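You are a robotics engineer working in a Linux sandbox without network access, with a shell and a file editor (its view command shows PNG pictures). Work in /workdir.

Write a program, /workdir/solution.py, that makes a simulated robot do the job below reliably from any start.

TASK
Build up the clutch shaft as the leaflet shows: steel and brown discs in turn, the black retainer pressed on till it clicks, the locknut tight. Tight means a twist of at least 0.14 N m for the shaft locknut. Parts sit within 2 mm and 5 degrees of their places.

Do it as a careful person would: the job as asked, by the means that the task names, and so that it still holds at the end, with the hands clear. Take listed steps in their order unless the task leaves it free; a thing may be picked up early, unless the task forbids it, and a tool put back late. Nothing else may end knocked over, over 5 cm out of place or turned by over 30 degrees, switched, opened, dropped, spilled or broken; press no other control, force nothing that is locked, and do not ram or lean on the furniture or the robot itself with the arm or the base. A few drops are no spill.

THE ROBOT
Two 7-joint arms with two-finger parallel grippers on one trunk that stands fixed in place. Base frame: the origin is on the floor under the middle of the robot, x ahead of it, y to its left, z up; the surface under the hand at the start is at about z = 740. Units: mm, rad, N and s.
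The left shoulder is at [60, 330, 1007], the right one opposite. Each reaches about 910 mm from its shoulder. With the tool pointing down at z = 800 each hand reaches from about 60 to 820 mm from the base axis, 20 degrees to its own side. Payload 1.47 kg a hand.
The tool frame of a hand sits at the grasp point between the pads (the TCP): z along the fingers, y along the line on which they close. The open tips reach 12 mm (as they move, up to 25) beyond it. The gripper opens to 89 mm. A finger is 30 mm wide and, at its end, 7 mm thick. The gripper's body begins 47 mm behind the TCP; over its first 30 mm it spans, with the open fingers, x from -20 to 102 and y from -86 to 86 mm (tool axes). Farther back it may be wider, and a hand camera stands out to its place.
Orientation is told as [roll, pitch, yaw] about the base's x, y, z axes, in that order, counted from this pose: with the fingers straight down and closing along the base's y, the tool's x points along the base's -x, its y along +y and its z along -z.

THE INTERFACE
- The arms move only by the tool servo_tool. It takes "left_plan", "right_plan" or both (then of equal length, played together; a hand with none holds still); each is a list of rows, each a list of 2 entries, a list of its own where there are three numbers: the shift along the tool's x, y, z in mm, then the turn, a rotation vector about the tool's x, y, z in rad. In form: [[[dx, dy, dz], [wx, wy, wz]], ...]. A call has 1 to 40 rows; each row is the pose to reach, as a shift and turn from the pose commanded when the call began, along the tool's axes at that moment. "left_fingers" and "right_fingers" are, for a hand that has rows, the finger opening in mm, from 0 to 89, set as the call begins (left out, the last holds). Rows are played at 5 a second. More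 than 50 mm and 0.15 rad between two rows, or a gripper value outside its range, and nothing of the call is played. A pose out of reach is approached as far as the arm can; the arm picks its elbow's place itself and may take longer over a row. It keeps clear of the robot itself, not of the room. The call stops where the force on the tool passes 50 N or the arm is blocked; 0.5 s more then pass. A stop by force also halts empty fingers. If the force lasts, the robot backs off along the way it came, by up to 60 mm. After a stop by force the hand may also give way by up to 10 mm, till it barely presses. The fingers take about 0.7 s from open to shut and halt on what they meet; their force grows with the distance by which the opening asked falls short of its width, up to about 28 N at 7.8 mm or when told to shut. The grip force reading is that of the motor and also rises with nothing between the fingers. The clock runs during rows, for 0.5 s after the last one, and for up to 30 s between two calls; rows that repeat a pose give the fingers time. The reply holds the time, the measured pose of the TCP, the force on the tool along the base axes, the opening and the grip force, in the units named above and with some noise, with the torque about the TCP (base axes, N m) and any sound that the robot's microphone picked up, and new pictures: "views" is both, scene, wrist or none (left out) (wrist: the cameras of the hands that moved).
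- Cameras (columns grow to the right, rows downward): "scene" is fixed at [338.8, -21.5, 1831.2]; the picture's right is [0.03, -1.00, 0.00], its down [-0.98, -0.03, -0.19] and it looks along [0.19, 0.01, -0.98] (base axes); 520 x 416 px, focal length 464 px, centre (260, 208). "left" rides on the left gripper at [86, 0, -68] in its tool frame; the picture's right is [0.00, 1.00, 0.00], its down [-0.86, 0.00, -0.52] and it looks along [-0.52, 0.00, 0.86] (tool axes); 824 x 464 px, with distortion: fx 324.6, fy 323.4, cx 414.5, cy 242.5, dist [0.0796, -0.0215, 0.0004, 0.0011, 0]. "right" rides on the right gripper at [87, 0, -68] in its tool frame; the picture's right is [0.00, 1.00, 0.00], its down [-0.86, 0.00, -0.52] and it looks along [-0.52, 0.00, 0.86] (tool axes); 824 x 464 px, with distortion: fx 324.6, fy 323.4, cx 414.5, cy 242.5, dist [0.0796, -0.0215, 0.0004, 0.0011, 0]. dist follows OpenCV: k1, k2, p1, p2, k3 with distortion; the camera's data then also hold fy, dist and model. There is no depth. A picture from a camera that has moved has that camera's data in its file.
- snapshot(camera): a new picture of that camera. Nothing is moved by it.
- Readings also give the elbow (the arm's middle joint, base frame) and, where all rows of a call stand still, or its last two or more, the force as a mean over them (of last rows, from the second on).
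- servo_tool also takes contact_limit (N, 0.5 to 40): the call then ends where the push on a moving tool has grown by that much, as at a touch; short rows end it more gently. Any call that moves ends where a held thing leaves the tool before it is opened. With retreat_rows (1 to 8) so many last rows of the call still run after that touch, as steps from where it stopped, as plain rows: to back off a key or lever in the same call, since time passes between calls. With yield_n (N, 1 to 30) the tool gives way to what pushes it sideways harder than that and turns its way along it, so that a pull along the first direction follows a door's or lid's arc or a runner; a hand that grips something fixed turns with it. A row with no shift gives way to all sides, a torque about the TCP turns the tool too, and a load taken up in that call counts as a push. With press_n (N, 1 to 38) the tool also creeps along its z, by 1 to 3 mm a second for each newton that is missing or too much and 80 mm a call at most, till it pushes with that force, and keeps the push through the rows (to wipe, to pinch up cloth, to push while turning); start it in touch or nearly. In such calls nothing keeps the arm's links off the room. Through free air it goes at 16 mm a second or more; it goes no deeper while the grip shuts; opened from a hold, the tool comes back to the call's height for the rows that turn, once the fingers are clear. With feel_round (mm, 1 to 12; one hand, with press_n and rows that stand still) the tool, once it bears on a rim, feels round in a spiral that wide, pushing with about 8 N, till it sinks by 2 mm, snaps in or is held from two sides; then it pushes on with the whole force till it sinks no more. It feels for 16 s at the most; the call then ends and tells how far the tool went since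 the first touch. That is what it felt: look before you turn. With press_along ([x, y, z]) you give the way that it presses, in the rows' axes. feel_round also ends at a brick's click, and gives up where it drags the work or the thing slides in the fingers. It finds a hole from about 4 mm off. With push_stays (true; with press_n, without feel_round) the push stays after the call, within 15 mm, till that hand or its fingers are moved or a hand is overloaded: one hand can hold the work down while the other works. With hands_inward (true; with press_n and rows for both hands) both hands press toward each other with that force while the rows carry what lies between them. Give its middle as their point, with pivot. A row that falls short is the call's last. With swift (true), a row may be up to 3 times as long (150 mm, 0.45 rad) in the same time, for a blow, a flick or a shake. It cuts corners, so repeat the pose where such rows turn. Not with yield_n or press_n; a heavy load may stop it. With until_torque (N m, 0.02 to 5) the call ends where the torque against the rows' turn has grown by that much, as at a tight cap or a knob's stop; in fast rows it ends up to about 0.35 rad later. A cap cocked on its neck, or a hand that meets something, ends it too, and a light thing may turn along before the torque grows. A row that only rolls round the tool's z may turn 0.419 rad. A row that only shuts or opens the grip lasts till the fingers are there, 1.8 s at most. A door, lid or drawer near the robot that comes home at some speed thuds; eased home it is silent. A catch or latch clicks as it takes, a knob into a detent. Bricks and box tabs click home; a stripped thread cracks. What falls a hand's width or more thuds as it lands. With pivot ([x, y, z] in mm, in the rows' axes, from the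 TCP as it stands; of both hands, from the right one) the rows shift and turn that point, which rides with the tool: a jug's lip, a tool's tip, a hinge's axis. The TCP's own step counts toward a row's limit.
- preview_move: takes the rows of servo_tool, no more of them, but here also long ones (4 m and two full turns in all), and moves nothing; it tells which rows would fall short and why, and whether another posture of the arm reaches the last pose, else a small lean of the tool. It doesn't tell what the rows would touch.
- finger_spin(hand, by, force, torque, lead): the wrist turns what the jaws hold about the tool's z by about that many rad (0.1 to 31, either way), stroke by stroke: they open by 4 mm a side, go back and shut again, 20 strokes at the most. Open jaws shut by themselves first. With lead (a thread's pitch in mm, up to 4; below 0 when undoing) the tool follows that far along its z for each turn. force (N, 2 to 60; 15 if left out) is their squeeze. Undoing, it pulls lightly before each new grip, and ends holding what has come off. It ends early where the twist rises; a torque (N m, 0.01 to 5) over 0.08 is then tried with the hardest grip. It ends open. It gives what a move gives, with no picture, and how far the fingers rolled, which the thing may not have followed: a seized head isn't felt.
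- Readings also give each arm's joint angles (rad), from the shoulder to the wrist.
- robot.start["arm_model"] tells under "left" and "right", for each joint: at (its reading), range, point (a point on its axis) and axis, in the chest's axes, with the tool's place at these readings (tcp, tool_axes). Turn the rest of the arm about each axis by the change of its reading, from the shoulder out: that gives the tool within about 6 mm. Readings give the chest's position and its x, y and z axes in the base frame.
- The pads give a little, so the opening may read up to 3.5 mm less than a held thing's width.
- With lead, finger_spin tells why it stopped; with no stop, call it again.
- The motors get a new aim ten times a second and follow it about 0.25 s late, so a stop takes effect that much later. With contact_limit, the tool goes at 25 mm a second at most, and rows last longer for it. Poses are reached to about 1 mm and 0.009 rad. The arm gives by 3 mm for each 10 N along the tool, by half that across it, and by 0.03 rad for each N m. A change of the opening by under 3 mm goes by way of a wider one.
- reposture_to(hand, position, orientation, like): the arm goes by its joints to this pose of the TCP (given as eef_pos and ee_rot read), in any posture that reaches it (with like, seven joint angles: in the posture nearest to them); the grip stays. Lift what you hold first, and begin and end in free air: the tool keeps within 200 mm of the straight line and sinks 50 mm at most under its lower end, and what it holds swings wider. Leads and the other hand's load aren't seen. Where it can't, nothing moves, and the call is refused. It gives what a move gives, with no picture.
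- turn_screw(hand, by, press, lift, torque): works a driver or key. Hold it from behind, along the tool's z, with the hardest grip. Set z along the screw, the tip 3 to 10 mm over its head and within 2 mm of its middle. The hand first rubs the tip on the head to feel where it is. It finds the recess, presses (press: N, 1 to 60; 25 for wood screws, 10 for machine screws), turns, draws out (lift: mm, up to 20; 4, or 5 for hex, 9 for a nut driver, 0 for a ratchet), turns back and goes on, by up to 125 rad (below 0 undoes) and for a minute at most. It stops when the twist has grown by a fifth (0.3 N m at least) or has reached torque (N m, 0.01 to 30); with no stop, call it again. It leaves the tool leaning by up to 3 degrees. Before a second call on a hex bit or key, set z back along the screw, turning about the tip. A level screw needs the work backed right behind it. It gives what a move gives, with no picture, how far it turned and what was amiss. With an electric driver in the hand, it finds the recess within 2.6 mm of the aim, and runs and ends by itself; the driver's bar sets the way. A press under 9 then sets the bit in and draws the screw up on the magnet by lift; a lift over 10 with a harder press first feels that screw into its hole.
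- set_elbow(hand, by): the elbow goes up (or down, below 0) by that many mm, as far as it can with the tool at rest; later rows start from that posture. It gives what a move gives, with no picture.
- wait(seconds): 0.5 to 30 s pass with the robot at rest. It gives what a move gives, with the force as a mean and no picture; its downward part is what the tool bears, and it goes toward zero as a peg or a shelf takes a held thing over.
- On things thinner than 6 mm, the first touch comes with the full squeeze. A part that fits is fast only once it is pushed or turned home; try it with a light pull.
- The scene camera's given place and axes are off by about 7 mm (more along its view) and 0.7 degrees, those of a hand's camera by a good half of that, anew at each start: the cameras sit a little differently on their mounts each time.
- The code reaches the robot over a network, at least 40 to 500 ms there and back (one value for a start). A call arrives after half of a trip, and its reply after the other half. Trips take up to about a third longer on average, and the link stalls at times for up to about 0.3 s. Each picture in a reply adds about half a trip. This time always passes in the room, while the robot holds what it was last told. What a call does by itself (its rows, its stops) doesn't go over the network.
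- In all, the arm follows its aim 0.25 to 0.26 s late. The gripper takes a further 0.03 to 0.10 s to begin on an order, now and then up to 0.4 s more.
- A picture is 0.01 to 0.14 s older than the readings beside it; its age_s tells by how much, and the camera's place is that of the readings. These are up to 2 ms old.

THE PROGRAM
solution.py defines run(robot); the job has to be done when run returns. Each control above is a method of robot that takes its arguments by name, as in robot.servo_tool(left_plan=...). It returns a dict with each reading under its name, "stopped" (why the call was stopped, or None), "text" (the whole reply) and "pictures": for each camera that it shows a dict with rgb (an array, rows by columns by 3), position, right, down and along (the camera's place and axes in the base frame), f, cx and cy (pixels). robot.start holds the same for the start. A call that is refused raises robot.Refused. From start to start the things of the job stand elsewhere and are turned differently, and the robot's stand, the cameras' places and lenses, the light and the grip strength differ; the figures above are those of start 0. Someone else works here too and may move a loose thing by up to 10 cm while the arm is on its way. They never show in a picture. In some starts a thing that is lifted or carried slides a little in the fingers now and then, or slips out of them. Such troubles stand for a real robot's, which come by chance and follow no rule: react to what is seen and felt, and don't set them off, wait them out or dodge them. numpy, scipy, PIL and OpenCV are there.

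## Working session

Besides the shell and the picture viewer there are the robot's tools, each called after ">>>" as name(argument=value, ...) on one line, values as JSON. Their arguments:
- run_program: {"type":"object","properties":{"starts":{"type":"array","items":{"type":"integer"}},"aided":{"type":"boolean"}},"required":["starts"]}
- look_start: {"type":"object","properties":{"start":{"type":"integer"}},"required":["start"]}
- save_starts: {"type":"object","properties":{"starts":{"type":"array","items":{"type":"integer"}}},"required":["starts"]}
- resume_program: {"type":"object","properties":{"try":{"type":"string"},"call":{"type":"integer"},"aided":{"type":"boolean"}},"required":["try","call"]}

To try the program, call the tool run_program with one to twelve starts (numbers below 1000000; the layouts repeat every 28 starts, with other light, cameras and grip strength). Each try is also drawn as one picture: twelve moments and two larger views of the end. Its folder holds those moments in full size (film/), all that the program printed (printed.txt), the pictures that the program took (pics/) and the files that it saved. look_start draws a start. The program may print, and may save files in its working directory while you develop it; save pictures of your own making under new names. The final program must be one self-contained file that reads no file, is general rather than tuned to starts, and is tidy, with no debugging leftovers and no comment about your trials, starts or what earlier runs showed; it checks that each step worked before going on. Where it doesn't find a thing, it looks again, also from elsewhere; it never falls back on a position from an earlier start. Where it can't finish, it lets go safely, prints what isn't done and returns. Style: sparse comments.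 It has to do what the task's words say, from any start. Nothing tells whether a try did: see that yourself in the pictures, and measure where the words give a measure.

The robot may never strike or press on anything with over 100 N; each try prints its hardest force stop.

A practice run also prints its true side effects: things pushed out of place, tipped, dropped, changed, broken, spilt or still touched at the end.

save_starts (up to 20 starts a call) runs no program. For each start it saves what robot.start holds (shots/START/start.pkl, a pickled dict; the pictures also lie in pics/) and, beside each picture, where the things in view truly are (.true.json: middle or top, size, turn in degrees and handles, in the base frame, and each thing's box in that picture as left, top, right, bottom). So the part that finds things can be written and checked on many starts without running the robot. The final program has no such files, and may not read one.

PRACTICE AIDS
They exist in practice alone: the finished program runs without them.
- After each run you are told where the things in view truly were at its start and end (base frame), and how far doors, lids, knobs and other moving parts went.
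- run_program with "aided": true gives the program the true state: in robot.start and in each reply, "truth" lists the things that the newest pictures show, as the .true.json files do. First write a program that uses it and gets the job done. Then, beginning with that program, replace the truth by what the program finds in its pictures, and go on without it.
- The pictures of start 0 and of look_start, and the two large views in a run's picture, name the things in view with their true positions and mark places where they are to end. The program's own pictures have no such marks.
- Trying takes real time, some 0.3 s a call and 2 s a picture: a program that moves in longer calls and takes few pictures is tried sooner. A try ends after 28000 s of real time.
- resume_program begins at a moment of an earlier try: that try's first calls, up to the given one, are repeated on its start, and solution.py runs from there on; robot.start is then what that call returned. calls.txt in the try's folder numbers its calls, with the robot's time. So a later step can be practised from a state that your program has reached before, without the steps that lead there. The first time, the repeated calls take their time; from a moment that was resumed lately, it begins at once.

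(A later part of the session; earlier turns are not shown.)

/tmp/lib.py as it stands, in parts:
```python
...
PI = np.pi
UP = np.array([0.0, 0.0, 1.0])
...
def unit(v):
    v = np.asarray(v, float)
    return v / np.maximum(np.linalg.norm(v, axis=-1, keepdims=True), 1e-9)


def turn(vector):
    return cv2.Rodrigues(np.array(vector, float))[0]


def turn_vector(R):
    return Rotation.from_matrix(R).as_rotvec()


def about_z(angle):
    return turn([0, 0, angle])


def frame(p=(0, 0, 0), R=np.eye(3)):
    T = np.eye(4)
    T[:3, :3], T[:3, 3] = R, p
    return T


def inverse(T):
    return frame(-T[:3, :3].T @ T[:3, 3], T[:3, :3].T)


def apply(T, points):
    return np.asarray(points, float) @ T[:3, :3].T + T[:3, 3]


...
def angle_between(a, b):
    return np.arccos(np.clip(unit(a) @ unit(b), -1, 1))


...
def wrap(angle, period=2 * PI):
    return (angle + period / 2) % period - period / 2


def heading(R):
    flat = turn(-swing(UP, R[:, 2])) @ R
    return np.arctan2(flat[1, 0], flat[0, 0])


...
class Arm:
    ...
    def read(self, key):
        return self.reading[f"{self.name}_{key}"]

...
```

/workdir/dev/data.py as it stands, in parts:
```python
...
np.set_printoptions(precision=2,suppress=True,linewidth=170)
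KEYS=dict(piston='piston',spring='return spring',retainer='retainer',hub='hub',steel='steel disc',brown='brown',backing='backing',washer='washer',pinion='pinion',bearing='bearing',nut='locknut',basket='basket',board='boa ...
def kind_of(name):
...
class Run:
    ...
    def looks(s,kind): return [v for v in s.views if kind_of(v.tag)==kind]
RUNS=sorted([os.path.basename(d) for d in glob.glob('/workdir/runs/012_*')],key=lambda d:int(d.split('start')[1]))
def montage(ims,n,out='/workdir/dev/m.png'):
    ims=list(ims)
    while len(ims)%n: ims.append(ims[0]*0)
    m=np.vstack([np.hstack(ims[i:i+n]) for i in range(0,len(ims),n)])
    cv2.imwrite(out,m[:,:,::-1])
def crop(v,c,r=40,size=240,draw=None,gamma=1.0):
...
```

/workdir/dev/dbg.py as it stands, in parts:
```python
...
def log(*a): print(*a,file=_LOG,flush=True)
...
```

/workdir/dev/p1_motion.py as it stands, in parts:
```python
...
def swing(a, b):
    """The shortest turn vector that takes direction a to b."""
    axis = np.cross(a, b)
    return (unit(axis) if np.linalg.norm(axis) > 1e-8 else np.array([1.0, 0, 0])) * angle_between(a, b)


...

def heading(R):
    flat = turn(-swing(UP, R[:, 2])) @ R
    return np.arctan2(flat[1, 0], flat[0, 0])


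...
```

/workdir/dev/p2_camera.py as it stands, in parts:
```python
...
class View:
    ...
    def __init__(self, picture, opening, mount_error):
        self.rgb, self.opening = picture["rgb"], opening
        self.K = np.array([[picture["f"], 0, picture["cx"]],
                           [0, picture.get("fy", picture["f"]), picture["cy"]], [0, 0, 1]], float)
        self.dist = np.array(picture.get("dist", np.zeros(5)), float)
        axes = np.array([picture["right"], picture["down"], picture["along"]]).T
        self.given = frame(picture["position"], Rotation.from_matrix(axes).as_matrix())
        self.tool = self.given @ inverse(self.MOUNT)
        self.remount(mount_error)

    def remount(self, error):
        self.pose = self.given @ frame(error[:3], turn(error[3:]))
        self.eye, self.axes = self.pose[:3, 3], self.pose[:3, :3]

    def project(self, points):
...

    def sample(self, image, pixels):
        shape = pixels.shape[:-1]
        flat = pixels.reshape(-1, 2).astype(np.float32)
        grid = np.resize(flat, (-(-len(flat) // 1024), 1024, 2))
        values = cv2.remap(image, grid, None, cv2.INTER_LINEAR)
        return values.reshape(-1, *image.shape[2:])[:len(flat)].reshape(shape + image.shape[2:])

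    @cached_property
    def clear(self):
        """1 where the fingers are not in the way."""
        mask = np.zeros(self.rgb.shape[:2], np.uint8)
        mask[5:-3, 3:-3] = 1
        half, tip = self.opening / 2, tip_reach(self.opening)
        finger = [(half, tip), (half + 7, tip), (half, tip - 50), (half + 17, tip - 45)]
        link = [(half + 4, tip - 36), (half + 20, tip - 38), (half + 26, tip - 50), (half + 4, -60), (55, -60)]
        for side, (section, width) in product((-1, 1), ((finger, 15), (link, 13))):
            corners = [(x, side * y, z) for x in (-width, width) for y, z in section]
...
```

View /workdir/dev/m.png

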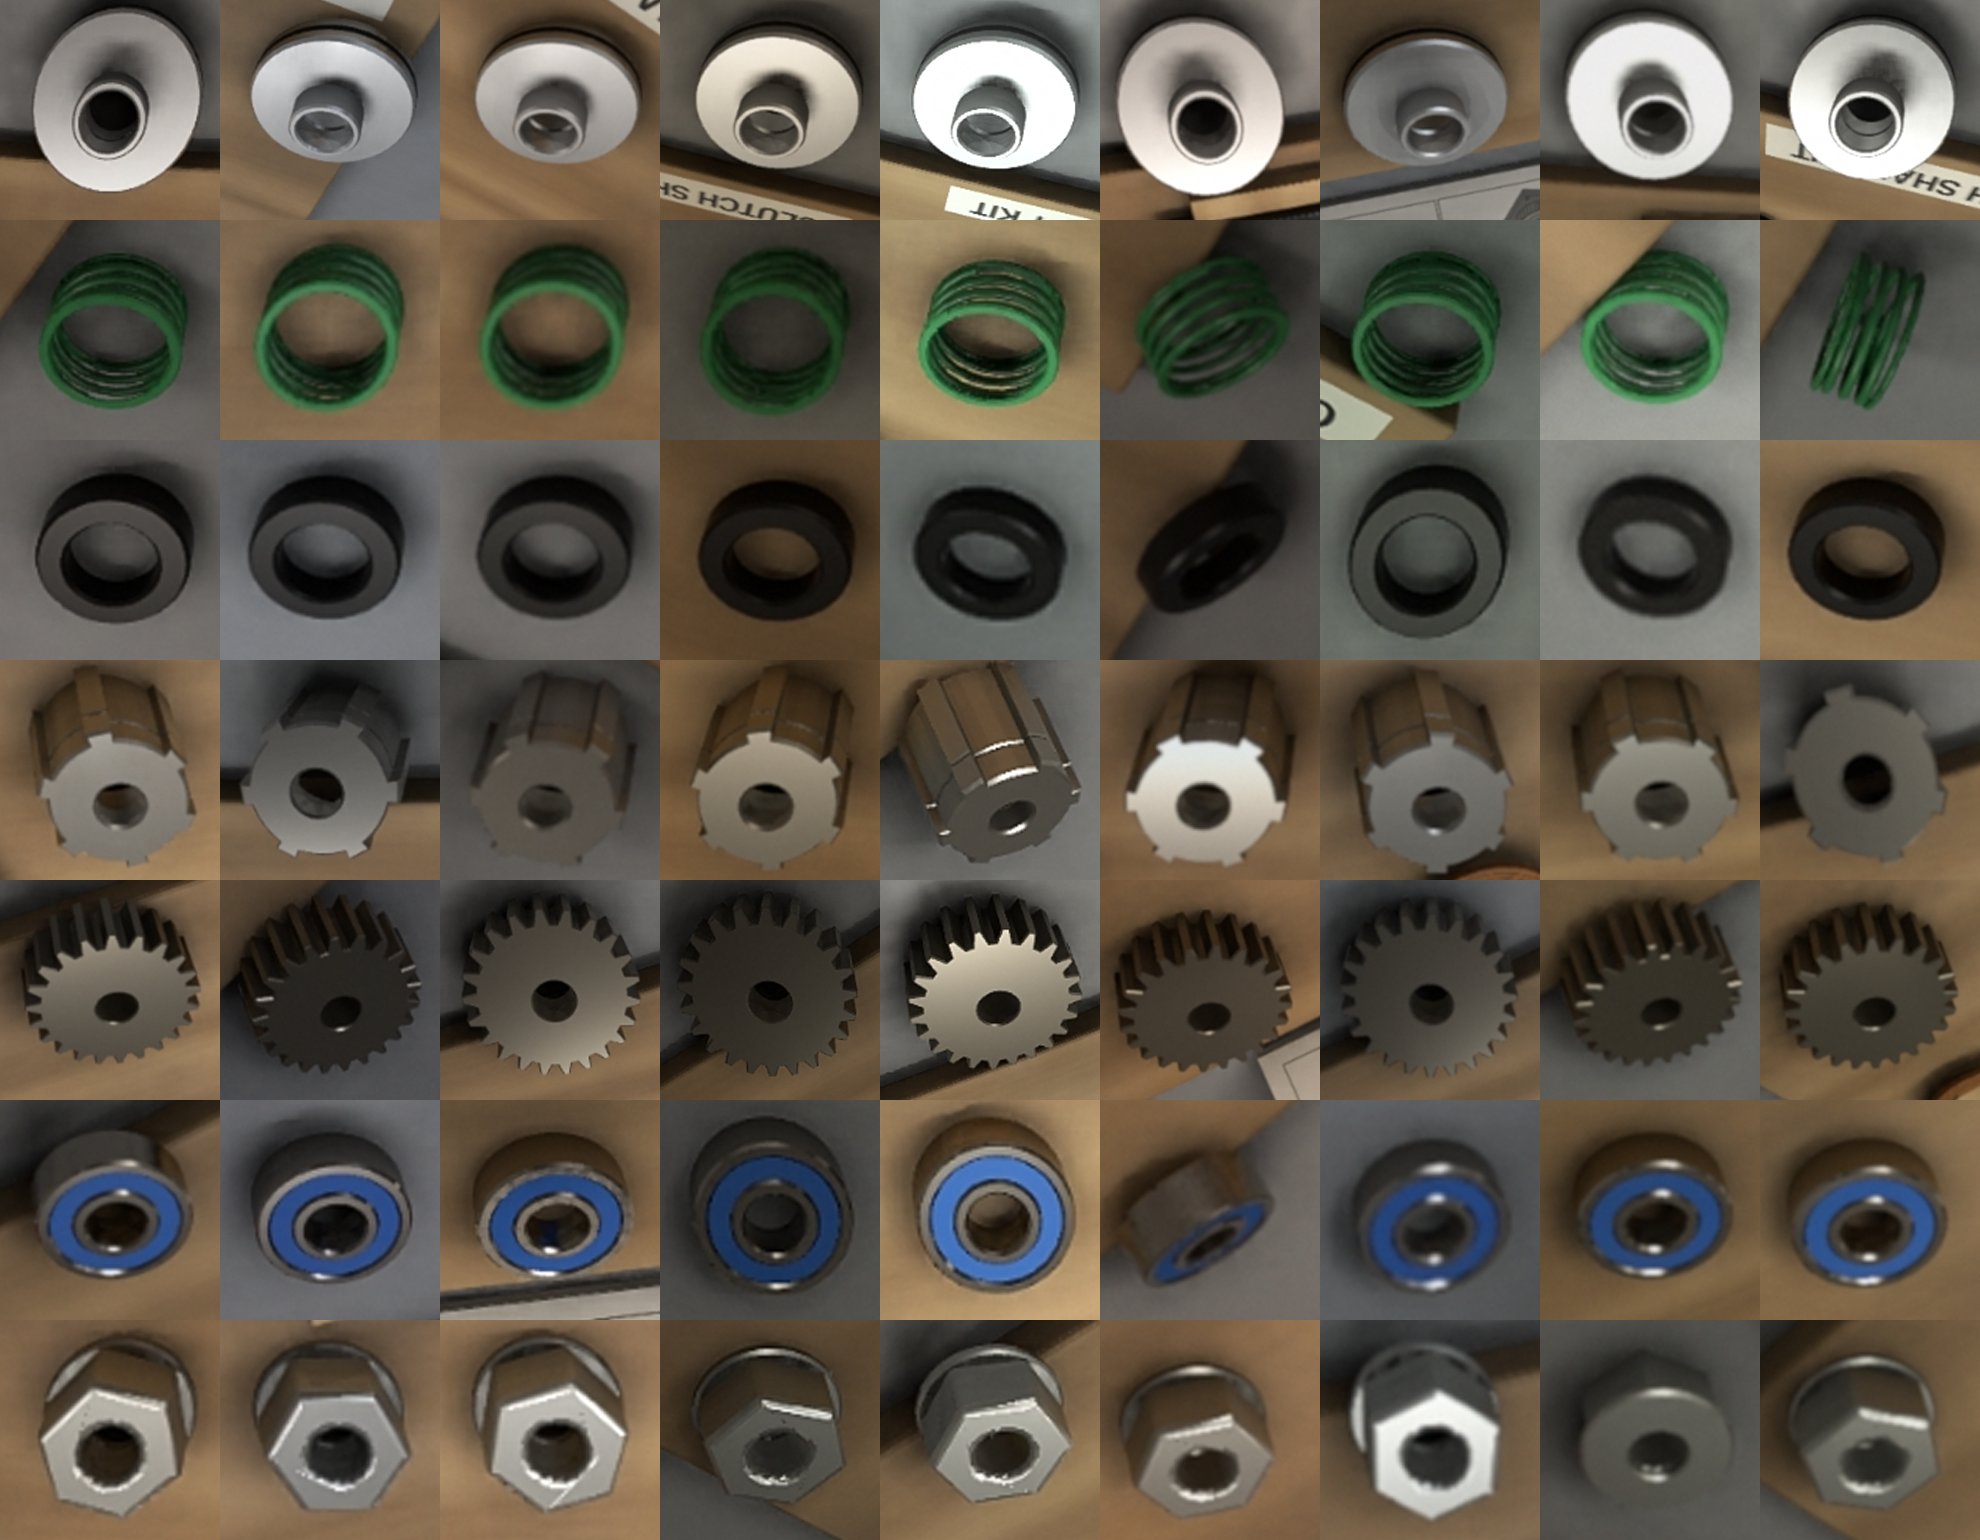

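```bash
cd /workdir/dev; cat > p3_shapes.py <<'EOF'


# ---------------------------------------------------------------- the parts

def circle(radius, count=48):
    angles = np.linspace(0, 2 * PI, count, endpoint=False)
    return radius * np.c_[np.cos(angles), np.sin(angles)]


def repeated(corners, count):
    return np.concatenate([np.array(corners) @ about_z(2 * PI * k / count)[:2, :2].T for k in range(count)])


def toothed(root, tip, count, foot, top=None):
    """The outline of a round with teeth; foot and top are a tooth's half widths."""
    top = top or foot
    start = np.arcsin(foot / root)
    arc = np.linspace(start, 2 * PI / count - start, max(2, 36 // count))
    x = np.sqrt(tip ** 2 - top ** 2)
    return repeated([(x, -top), (x, top)] + list(root * np.c_[np.cos(arc), np.sin(arc)]), count)


def rim(outline, z, face=1, side=1, spacing=1.6):
    """Points on an edge between a level face (1 up, -1 down) and a wall (1 outer, -1 inner, 0 none)."""
    corners = circle(outline) if np.isscalar(outline) else np.asarray(outline, float)
    steps = np.roll(corners, -1, 0) - corners
    ends = np.cumsum(np.linalg.norm(steps, axis=1))
    count = int(np.clip(ends[-1] / spacing, 14, 200))
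    along = (np.arange(count) + 0.5) * ends[-1] / count
    k = np.searchsorted(ends, along)
    tangent = unit(steps[k])
    place = corners[k] + steps[k] - tangent * (ends[k] - along)[:, None]
    return np.c_[place, np.full(count, z), tangent, np.zeros(count), np.tile([face, side, ends[-1] / count], (count, 1))]


def slab(outline, low, high, side=1):
    return [rim(outline, low, -1, side), rim(outline, high, 1, side)]


def hidden(points, eye, rings):
    """Whether solid rings (inner, outer, low, high) stand between the points and the eye."""
    ray = eye - points
    x, y, z = points[..., 0], points[..., 1], points[..., 2]
    a = ray[..., 0] ** 2 + ray[..., 1] ** 2 + 1e-6
    b, c = x * ray[..., 0] + y * ray[..., 1], x * x + y * y
    rise = np.where(abs(ray[..., 2]) < 1e-3, 1e-3, ray[..., 2])
    hit = np.zeros(a.shape, bool)
    for inner, outer, low, high in rings:
        s, t = np.clip((low + 0.3 - z) / rise, 0, 1), np.clip((high - 0.3 - z) / rise, 0, 1)
        s, t = np.minimum(s, t), np.maximum(s, t)
        first, nearest, last = (c + k * (2 * b + a * k) for k in (s, np.clip(-b / a, s, t), t))
        hit |= (t > s) & (nearest < (outer - 0.3) ** 2) & (np.maximum(first, last) > (inner + 0.3) * inner)
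    return hit


class Shape:
    """What a part looks like. Its frame sits half way up its axis."""

    def __init__(self, name, rings, edges, rough=None, radius=None, order=0, reversible=False, tint="grey", face=None):
        self.name, self.order, self.reversible, self.tint = name, order, reversible, tint
        self.height = max(ring[3] for ring in rings)
        self.radius = radius or max(ring[1] for ring in rings)
        middle = self.height / 2
        self.rings = np.array(rings, float) - [0, 0, middle, middle]
        self.edges = np.concatenate(edges) - np.eye(9)[2] * middle
        self.rough = np.concatenate(rough or edges)[::2] * np.r_[np.ones(8), 2] - np.eye(9)[2] * middle
        self.hull = np.concatenate([np.c_[circle(r, 24), np.full(24, z)] for _, r, *ends in self.rings for z in ends])
        self.face = np.concatenate([np.c_[circle(face or (inner + outer) / 2, 16), np.full(16, z)]
                                    for inner, outer, *ends in self.rings for z in ends])

    def depth(self, R):
        """How far the part reaches below its middle when it is turned by R."""
        return -(self.hull @ R[2]).min()


def plain(name, hole, outer, height, marks=(), **options):
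    edges = slab(outer, 0, height) + slab(hole, 0, height, -1) + [e for r in marks for e in slab(r, 0, height, 0)]
    return Shape(name, [(hole, outer, 0, height)], edges, reversible=True, **options)


def lugged(name, height, tint):
    bore = slab(21.5, 0, height, -1)
    return Shape(name, [(21.5, 27.5, 0, height)], slab(toothed(27.5, 34.6, 4, 6.7), 0, height) + bore,
                 slab(27.5, 0, height) + bore, radius=34, order=4, reversible=True, tint=tint)


HEXAGON = circle(12.1, 6)
PISTON = Shape("piston", [(8.6, 28, 0, 10.8), (9.3, 11.2, 10.8, 21.6)],
               slab(28, 0, 10.8) + [rim(11.2, 21.6), rim(9.3, 21.6, 1, -1), rim(8.6, 0, -1, -1)])
SPRING = Shape("spring", [(12.6, 15, 0, 14)], slab(14.8, 0.8, 13.2) + slab(12.7, 0.8, 13.2, -1),
               reversible=True, tint="green")
RETAINER = plain("retainer", 8.7, 15, 8, tint="black")
HUB = Shape("hub", [(16, 18.3, 0, 22), (6.5, 18.3, 22, 29)],
            slab(toothed(18.3, 20.6, 6, 2.5), 0, 29) + [rim(6.5, 29, 1, -1), rim(16, 0, -1, -1)],
            slab(18.6, 0, 29) + [rim(6.5, 29, 1, -1), rim(16, 0, -1, -1)], radius=20.5, order=6)
STEEL = lugged("steel disc", 3, "grey")
BACKING = lugged("backing disc", 8, "black")
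BROWN = Shape("brown disc", [(21.5, 27.5, 0, 3)], slab(27.5, 0, 3) + slab(toothed(18.8, 21.9, 6, 5.0, 5.6), 0, 3, -1),
              slab(27.5, 0, 3) + slab(20, 0, 3, -1), order=6, reversible=True, tint="brown")
WASHER = plain("washer", 6.3, 14, 3, tint="brass")
PINION = Shape("pinion", [(6.2, 23.5, 0, 16)],
               slab(toothed(21.3, 25.6, 22, 2.2, 0.7), 0, 16) + slab(6.2, 0, 16, -1),
               slab(24, 0, 16) + slab(6.2, 0, 16, -1), radius=25.6, order=22, reversible=True)
BEARING = plain("bearing", 6.1, 16, 10, marks=(8.6, 13.2), tint="blue", face=11)
NUT = Shape("locknut", [(5.5, 14, 0, 2.5), (5.5, 11, 2.5, 14)],
            slab(14, 0, 2.5) + [rim(HEXAGON, 14)] + slab(5.5, 0, 14, -1),
            slab(14, 0, 2.5) + [rim(11.2, 14)] + slab(5.5, 0, 14, -1), order=6)

SQUARE = repeated([(55, -55)], 4)
RIM = np.concatenate([rim(34, 69), rim(29, 69, 1, -1)])
BASKET = Shape("basket", [(0, 55, 0, 12), (0, 49, 12, 26), (29, 34, 26, 69), (0, 8, 26, 64), (0, 5.5, 64, 100),
                          (0, 4.7, 100, 118)],
               [rim(SQUARE, 12), RIM[abs(RIM[:, :2]).min(1) > 9], rim(4.5, 118)]
               + [rim(circle(4.3) + corner, 12, 1, 0) for corner in SQUARE * 47 / 55], radius=70, order=4)
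BOARD = Shape("board", [(0, 0, 0, 12)], [rim([(150, -370), (150, 370), (-150, 370), (-150, -370)], 12)])

STACK = [PISTON, SPRING, RETAINER, HUB, STEEL, BROWN, STEEL, BROWN, STEEL, BROWN, BACKING, WASHER, PINION, BEARING, NUT]
EOF
cat > p4_fit.py <<'EOF'


# ---------------------------------------------------------------- fitting shapes to pictures

def outline(shape, edges, poses, view, blockers=()):
    """The edges of a shape in several poses as a view sees them: points, pixels, normals and visible lengths."""
    R, p = poses[:, :3, :3], poses[:, None, :3, 3]
    eye = (view.eye - p) @ R
    points, tangents = (np.broadcast_to(edges[:, k:k + 3], (len(poses), len(edges), 3)) for k in (0, 3))
    face, side, length = edges[:, 6:].T
    ray = eye - points
    seen = (ray[..., 2] * face > 0) | ((ray[..., 0] * edges[:, 4] - ray[..., 1] * edges[:, 3]) * side > 0)
    weight = seen * length
    away, towards = np.hypot(eye[..., 0], eye[..., 1]), np.arctan2(eye[..., 1], eye[..., 0])
    for _, radius, low, high in shape.rings:
        count = int((high - low) / 3)
        if count > 1 and radius < 40:
            z = np.tile(low + (np.arange(count) + 0.5) * (high - low) / count, 2)
            angle = towards + np.arccos(radius / np.maximum(away, radius)) * np.repeat([-1, 1], count)
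            flank = np.stack([radius * np.cos(angle), radius * np.sin(angle), z + 0 * angle], -1)
            points, tangents = np.concatenate([points, flank], 1), np.concatenate([tangents, 0 * flank + UP], 1)
            weight = np.concatenate([weight, (away > radius) * np.full(2 * count, (high - low) / count)], 1)
    weight = weight * ~hidden(points, eye, shape.rings)
    points, tangents = points @ R.swapaxes(1, 2) + p, tangents @ R.swapaxes(1, 2)
    for rings, T in blockers:
        weight = weight * ~hidden(apply(inverse(T), points), apply(inverse(T), view.eye), rings)
    pixels = view.project(points)
    step = (view.project(points + 0.2 * tangents) - pixels) / 0.2
    weight = weight * np.linalg.norm(step, axis=-1) * view.sample(view.clear, pixels)
    return points, pixels, unit(step)[..., ::-1] * [1, -1], weight


def support(shape, edges, poses, views, blur=0, shifts=np.zeros((1, 3)), blockers=()):
    """Edge length (px) that the pictures confirm, and the length that should show, for each pose and shift."""
    found, expected = np.zeros((len(poses), len(shifts))), np.zeros((len(poses), 1))
    centre = poses[:, :3, 3].mean(0)
    for view in views:
        _, pixels, normal, weight = outline(shape, edges, poses, view, blockers)
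        owner, k = np.nonzero(weight)
        if not len(k):
            continue
        moves = (view.project(centre + shifts) - view.project(centre)).astype(np.float32)
        field = view.sample(view.edge_field(blur * view.scale(centre)), pixels[owner, k, None].astype(np.float32) + moves)
        nx, ny = normal[owner, k].T
        doubled = (np.c_[nx * nx - ny * ny, 2 * nx * ny] * weight[owner, k, None]).astype(np.float32)
        agreement = field[..., 0] * doubled[:, :1] + field[..., 1] * doubled[:, 1:]
        owners, firsts = np.unique(owner, return_index=True)
        found[owners] += np.add.reduceat(agreement, firsts)
        expected[:, 0] += weight.sum(1)
    return found, expected


def snap(shape, edges, T, views, reaches, blockers=(), prior=None):
    """Moves a pose till its edges lie on those in the pictures. prior: a pose and how far it may be off, by axis."""
    for reach in reaches:
        rows, gaps, weights = [], [], []
        for view in views:
            points, pixels, normal, weight = (v[0] for v in outline(shape, edges, T[None], view, blockers))
            points, pixels, normal, weight = (v[weight > 0] for v in (points, pixels, normal, weight))
            if len(weight) < 4:
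                continue
            span = max(1.2, reach * view.scale(T[:3, 3]))
            offsets = np.linspace(-1.6 * span, 1.6 * span, 25)
            field = view.sample(view.gradient(span / 3.5), pixels[:, None] + offsets[:, None] * normal[:, None])
            across = np.einsum("nkcd,nd->nkc", field.reshape(*field.shape[:2], 2, 2), normal)
            strength = np.linalg.norm(across, axis=2)
            aligned = (strength / (np.linalg.norm(field, axis=2) + 1e-6)) ** 4
            peak = (strength[:, 1:-1] >= strength[:, :-2]) & (strength[:, 1:-1] > strength[:, 2:])
            merit = peak * (np.sqrt(strength) * aligned * np.exp(-0.5 * (offsets / span) ** 2))[:, 1:-1]
            n, k = np.arange(len(merit)), merit.argmax(1) + 1
            a, b, c = strength[n, k - 1], strength[n, k], strength[n, k + 1]
            gap = offsets[k] + (offsets[1] - offsets[0]) * np.clip((a - c) / (2 * (a - 2 * b + c) - 1e-9), -0.5, 0.5)
            slope = np.stack([((view.project(points + 0.1 * e) - pixels) * normal).sum(1) / 0.1 for e in np.eye(3)], 1)
            rows.append(np.c_[slope, np.cross(points - T[:3, 3], slope)])
            gaps.append(np.c_[gap, np.full(len(gap), 0.45 * span)])
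            weights.append((merit.max(1) > 0) * aligned[n, k] * b / (b + 0.02) * weight / 8)
        if not rows:
            break
        J, (gap, slack), weight = np.concatenate(rows), np.concatenate(gaps).T, np.concatenate(weights)
        stiffness, pull = np.diag([0.01] * 3 + [3.0] * 3), np.zeros(6)
        if not shape.order or edges is shape.rough:
            stiffness[3:, 3:] += 1e6 * np.outer(T[:3, 2], T[:3, 2]) * (shape.radius > 0) * (shape.radius < 40)
        if prior is not None:
            guess, axes, spread = prior
            axes = np.kron(np.eye(2), axes)
            firmness = axes @ np.diag(np.array(spread, float) ** -2) @ axes.T
            stiffness += firmness
            pull = firmness @ np.r_[guess[:3, 3] - T[:3, 3], turn_vector(guess[:3, :3] @ T[:3, :3].T)]
        step = np.zeros(6)
        for _ in range(4):
            w = weight / (1 + ((gap - J @ step) / slack) ** 2) / slack ** 2
            step = np.linalg.solve(J.T @ (J * w[:, None]) + stiffness, J.T @ (w * gap) + pull)
        T = frame(T[:3, 3] + step[:3], turn(step[3:]) @ T[:3, :3])
    return T


def best_turn(shape, T, views, blockers=()):
    angles = np.linspace(0, 2 * PI / shape.order, max(8, 120 // shape.order), endpoint=False)
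    poses = np.array([T @ frame(R=about_z(angle)) for angle in angles])
    return poses[support(shape, shape.edges, poses, views, 0.5, blockers=blockers)[0].argmax()]


class Sighting:
    """A shape at a pose, with how well the pictures bear that out."""

    def __init__(self, shape, T, views, blockers=()):
        if shape.reversible and T[2, 2] < 0:
            T = T @ frame(R=turn([PI, 0, 0]))
        self.shape, self.pose, self.place = shape, T, T[:3, 3]
        found, expected = (v[0, 0] for v in support(shape, shape.edges, T[None], views, blockers=blockers))
        self.length, self.match = expected, found / (expected + 30)
        self.tilt = angle_between(T[:3, 2], UP)


def polish(shape, T, views, blockers=(), prior=None):
    T = snap(shape, shape.rough, T, views, (2.5, 1.8, 1.2), blockers, prior)
    if shape.order:
        T = best_turn(shape, T, views, blockers)
    return Sighting(shape, snap(shape, shape.edges, T, views, (1.2, 0.8, 0.5, 0.4), blockers, prior), views, blockers)
EOF
python - <<'EOF'
s=open('p2_camera.py').read()
s=s.replace("        self.remount(mount_error)\n","        self.fields = {}\n        self.remount(mount_error)\n")
s=s.replace("    @cached_property\n    def clear",'''    def scale(self, point):
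        """Pixels for each mm at a point."""
        return self.K[0, 0] / max((point - self.eye) @ self.axes[:, 2], 30)

    def gradient(self, blur):
        """Slopes along x and y of the brightness and of the warmth of the colour."""
        blur = float(np.clip(round(2.5 * blur) / 2.5, 0.8, 4))
        if ("gradient", blur) not in self.fields:
            red, green, blue = np.log(self.rgb.astype(np.float32) + 25).transpose(2, 0, 1)
            layers = [cv2.GaussianBlur(layer, (0, 0), blur * wider)
                      for layer, wider in (((red + green + blue) / 3, 1), ((red - blue) * 0.8, 1.2))]
            self.fields["gradient", blur] = np.dstack([cv2.Scharr(layer, -1, *order, scale=blur / 25)
                                                       for layer in layers for order in ((1, 0), (0, 1))])
        return self.fields["gradient", blur]

    def edge_field(self, blur):
        """Edges as vectors of their doubled angle, about 1 long whatever their contrast."""
        blur = float(round(2 * min(blur, 4)) / 2)
        if ("edges", blur) not in self.fields:
            slopes = self.gradient(0.7 * blur)
            x, y = slopes[..., ::2], slopes[..., 1::2]
            energy = (slopes ** 2).sum(2)
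            norm = 0.7 * (energy + cv2.GaussianBlur(energy, (0, 0), 2.5 + blur) + 0.009 ** 2)
            field = np.dstack([(x * x - y * y).sum(2), 2 * (x * y).sum(2)]) * (self.clear / norm)[..., None]
            self.fields["edges", blur] = cv2.GaussianBlur(field, (0, 0), max(0.4, 0.7 * blur))
        return self.fields["edges", blur]

    @cached_property
    def clear''')
open('p2_camera.py','w').write(s)
s=open('data.py').read()
s+='''
SH=dict(piston=PISTON,spring=SPRING,retainer=RETAINER,hub=HUB,steel=STEEL,brown=BROWN,backing=BACKING,washer=WASHER,pinion=PINION,bearing=BEARING,nut=NUT,basket=BASKET)
def overlay(v,shape,T,r=None,size=220,blockers=(),gamma=.8):
    P,uv,n,w=outline(shape,shape.edges,T[None],v,blockers)
    return crop(v,T[:3,3],r or shape.radius*1.2+5,size,[(P[0][w[0]>0],(255,0,0))],gamma)
def tpose(t): return frame(t['centre'],about_z(np.radians(t['yaw'])))
'''
open('data.py','w').write(s)
EOF
cat > t_fit0.py <<'EOF'
from data import *
R=[Run(d) for d in RUNS[:6]]
ims=[]
for k,sh in SH.items():
    n=0
    for r in R:
        t=r.t(k)
        if t['tilt']>0: continue
        vs=[v for v in r.looks(k) if np.hypot(*(v.tool[:2,3]-t['centre'][:2]))<(70 if k in('steel','brown') else 200)]
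        if not vs: continue
        t0=time.time(); s=polish(sh,tpose(t),vs)
        print(k,r.dir[-7:],len(vs),s.place-t['centre'],'tilt %.1f'%np.degrees(s.tilt),'yaw %.1f'%np.degrees(wrap(heading(s.pose)-np.radians(t['yaw']),2*PI/max(1,sh.order))),'m %.2f'%s.match,int(s.length),'%.2fs'%(time.time()-t0))
        if n<2: ims.append(overlay(vs[-1],sh,s.pose,size=320)); n+=1
        if n==2 and r is not R[1] and r is not R[0]: break
montage(ims,6)
EOF
python t_fit0.py
```

```text
Traceback (most recent call last):
  File "/workdir/dev/t_fit0.py", line 12, in <module>
    print(k,r.dir[-7:],len(vs),s.place-t['centre'],'tilt %.1f'%np.degrees(s.tilt),'yaw %.1f'%np.degrees(wrap(heading(s.pose)-np.radians(t['yaw']),2*PI/max(1,sh.order))),'m %.2f'%s.match,int(s.length),'%.2fs'%(time.time()-t0))
                                                                                                             ~~~~~~~^^^^^^^^
  File "/tmp/lib.py", line 78, in heading
    flat = turn(-swing(UP, R[:, 2])) @ R
                 ~~~~~^^^^^^^^^^^^^
  File "/tmp/lib.py", line 69, in swing
    axis = np.cross(a, b)
ValueError: incompatible dimensions for cross product
(dimension must be 2 or 3)
```

View /workdir/dev/m.png

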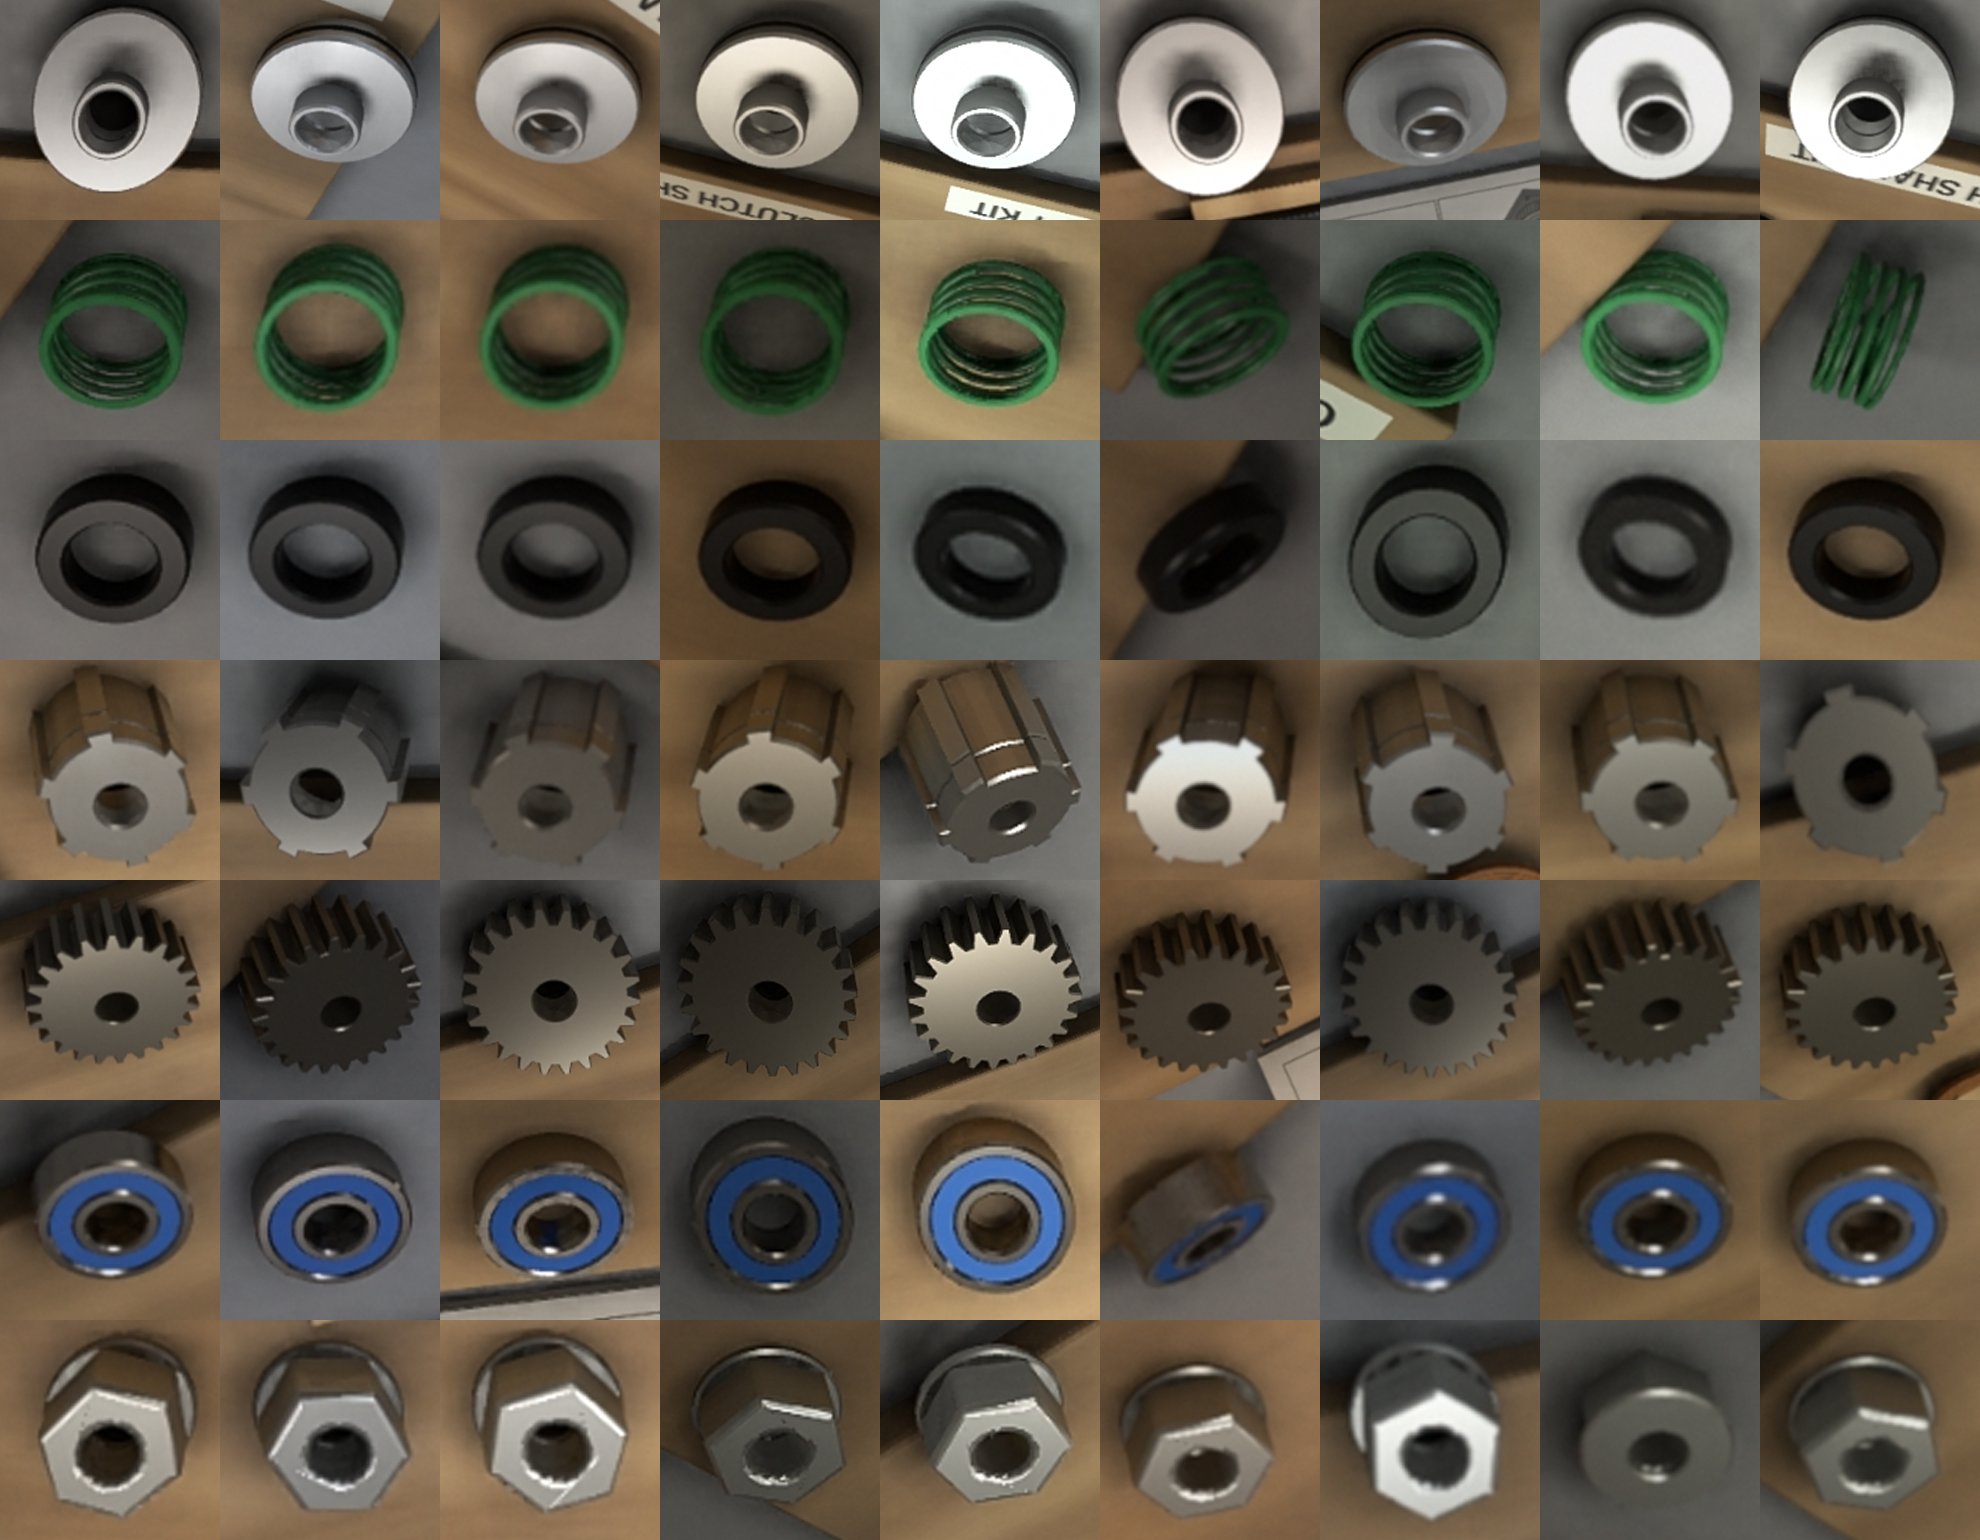

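```bash
cd /workdir/dev; python - <<'EOF'
s=open('p1_motion.py').read()
s=s.replace('''def heading(R):
    flat = turn(-swing(UP, R[:, 2])) @ R
''','''def heading(T):
    flat = turn(-swing(UP, T[:3, 2])) @ T[:3, :3]
''')
open('p1_motion.py','w').write(s)
EOF
rm m.png; python t_fit0.py
```

```text
piston _start1 3 [ 0.49 -0.3  -0.51] tilt 1.9 yaw -0.0 m 0.62 2074 0.19s
piston _start3 2 [ 1.35  1.05 -1.07] tilt 1.3 yaw -0.0 m 0.66 1300 0.10s
spring _start0 3 [-0.09  0.88  1.21] tilt 1.5 yaw -0.0 m 0.70 982 0.18s
spring _start1 2 [ 0.25 -0.4   0.12] tilt 1.7 yaw -0.0 m 0.77 592 0.11s
spring _start5 2 [-0.14  0.69  0.39] tilt 1.2 yaw -0.0 m 0.77 592 0.11s
retainer _start0 3 [-0.35  0.82  2.31] tilt 0.5 yaw 0.0 m 0.68 1172 0.18s
retainer _start1 3 [ 0.34 -0.95  1.5 ] tilt 1.1 yaw -0.0 m 0.69 1092 0.19s
retainer _start3 2 [0.83 0.07 2.26] tilt 1.5 yaw -0.0 m 0.70 679 0.13s
hub _start0 2 [-0.97  0.75  0.75] tilt 4.1 yaw -0.5 m 0.53 879 0.18s
hub _start3 2 [ 2.04  1.46 -0.87] tilt 0.6 yaw 0.2 m 0.53 813 0.17s
backing _start0 2 [-0.01  0.93  0.87] tilt 0.2 yaw 0.1 m 0.80 1808 0.20s
backing _start1 2 [ 0.36 -0.33 -0.34] tilt 0.5 yaw 0.1 m 0.79 1697 0.20s
backing _start3 2 [0.72 0.69 1.29] tilt 0.4 yaw -0.0 m 0.78 1732 0.22s
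washer _start0 2 [0.35 0.94 0.54] tilt 5.3 yaw -0.1 m 0.69 565 0.14s
washer _start1 2 [0.02 0.38 2.31] tilt 6.0 yaw 0.1 m 0.68 566 0.13s
washer _start3 2 [ 2.09  0.14 -1.1 ] tilt 4.7 yaw -0.4 m 0.67 575 0.14s
pinion _start0 3 [-0.04  0.64  0.26] tilt 0.7 yaw 5.6 m 0.52 1977 0.34s
pinion _start3 3 [1.09 0.49 0.63] tilt 1.1 yaw 6.4 m 0.51 1979 0.34s
bearing _start0 3 [ 0.04  0.6  -0.11] tilt 1.2 yaw 0.0 m 0.66 1702 0.25s
bearing _start1 3 [0.37 0.19 0.05] tilt 2.0 yaw 0.0 m 0.69 1661 0.21s
bearing _start3 3 [1.12 0.13 0.72] tilt 1.4 yaw 0.0 m 0.71 1679 0.21s
nut _start0 2 [0.26 0.65 1.34] tilt 4.2 yaw 0.3 m 0.61 774 0.18s
nut _start1 2 [0.72 0.34 0.34] tilt 4.5 yaw 1.8 m 0.63 725 0.17s
nut _start3 3 [0.14 0.44 1.82] tilt 4.4 yaw 3.0 m 0.61 1157 0.28s
basket _start0 4 [-0.59  0.58  0.63] tilt 0.5 yaw 0.1 m 0.59 5266 0.41s
basket _start1 4 [0.05 0.15 0.83] tilt 0.3 yaw 0.2 m 0.62 5295 0.41s
basket _start3 4 [0.87 0.61 0.65] tilt 0.4 yaw 0.3 m 0.64 5181 0.42s
```

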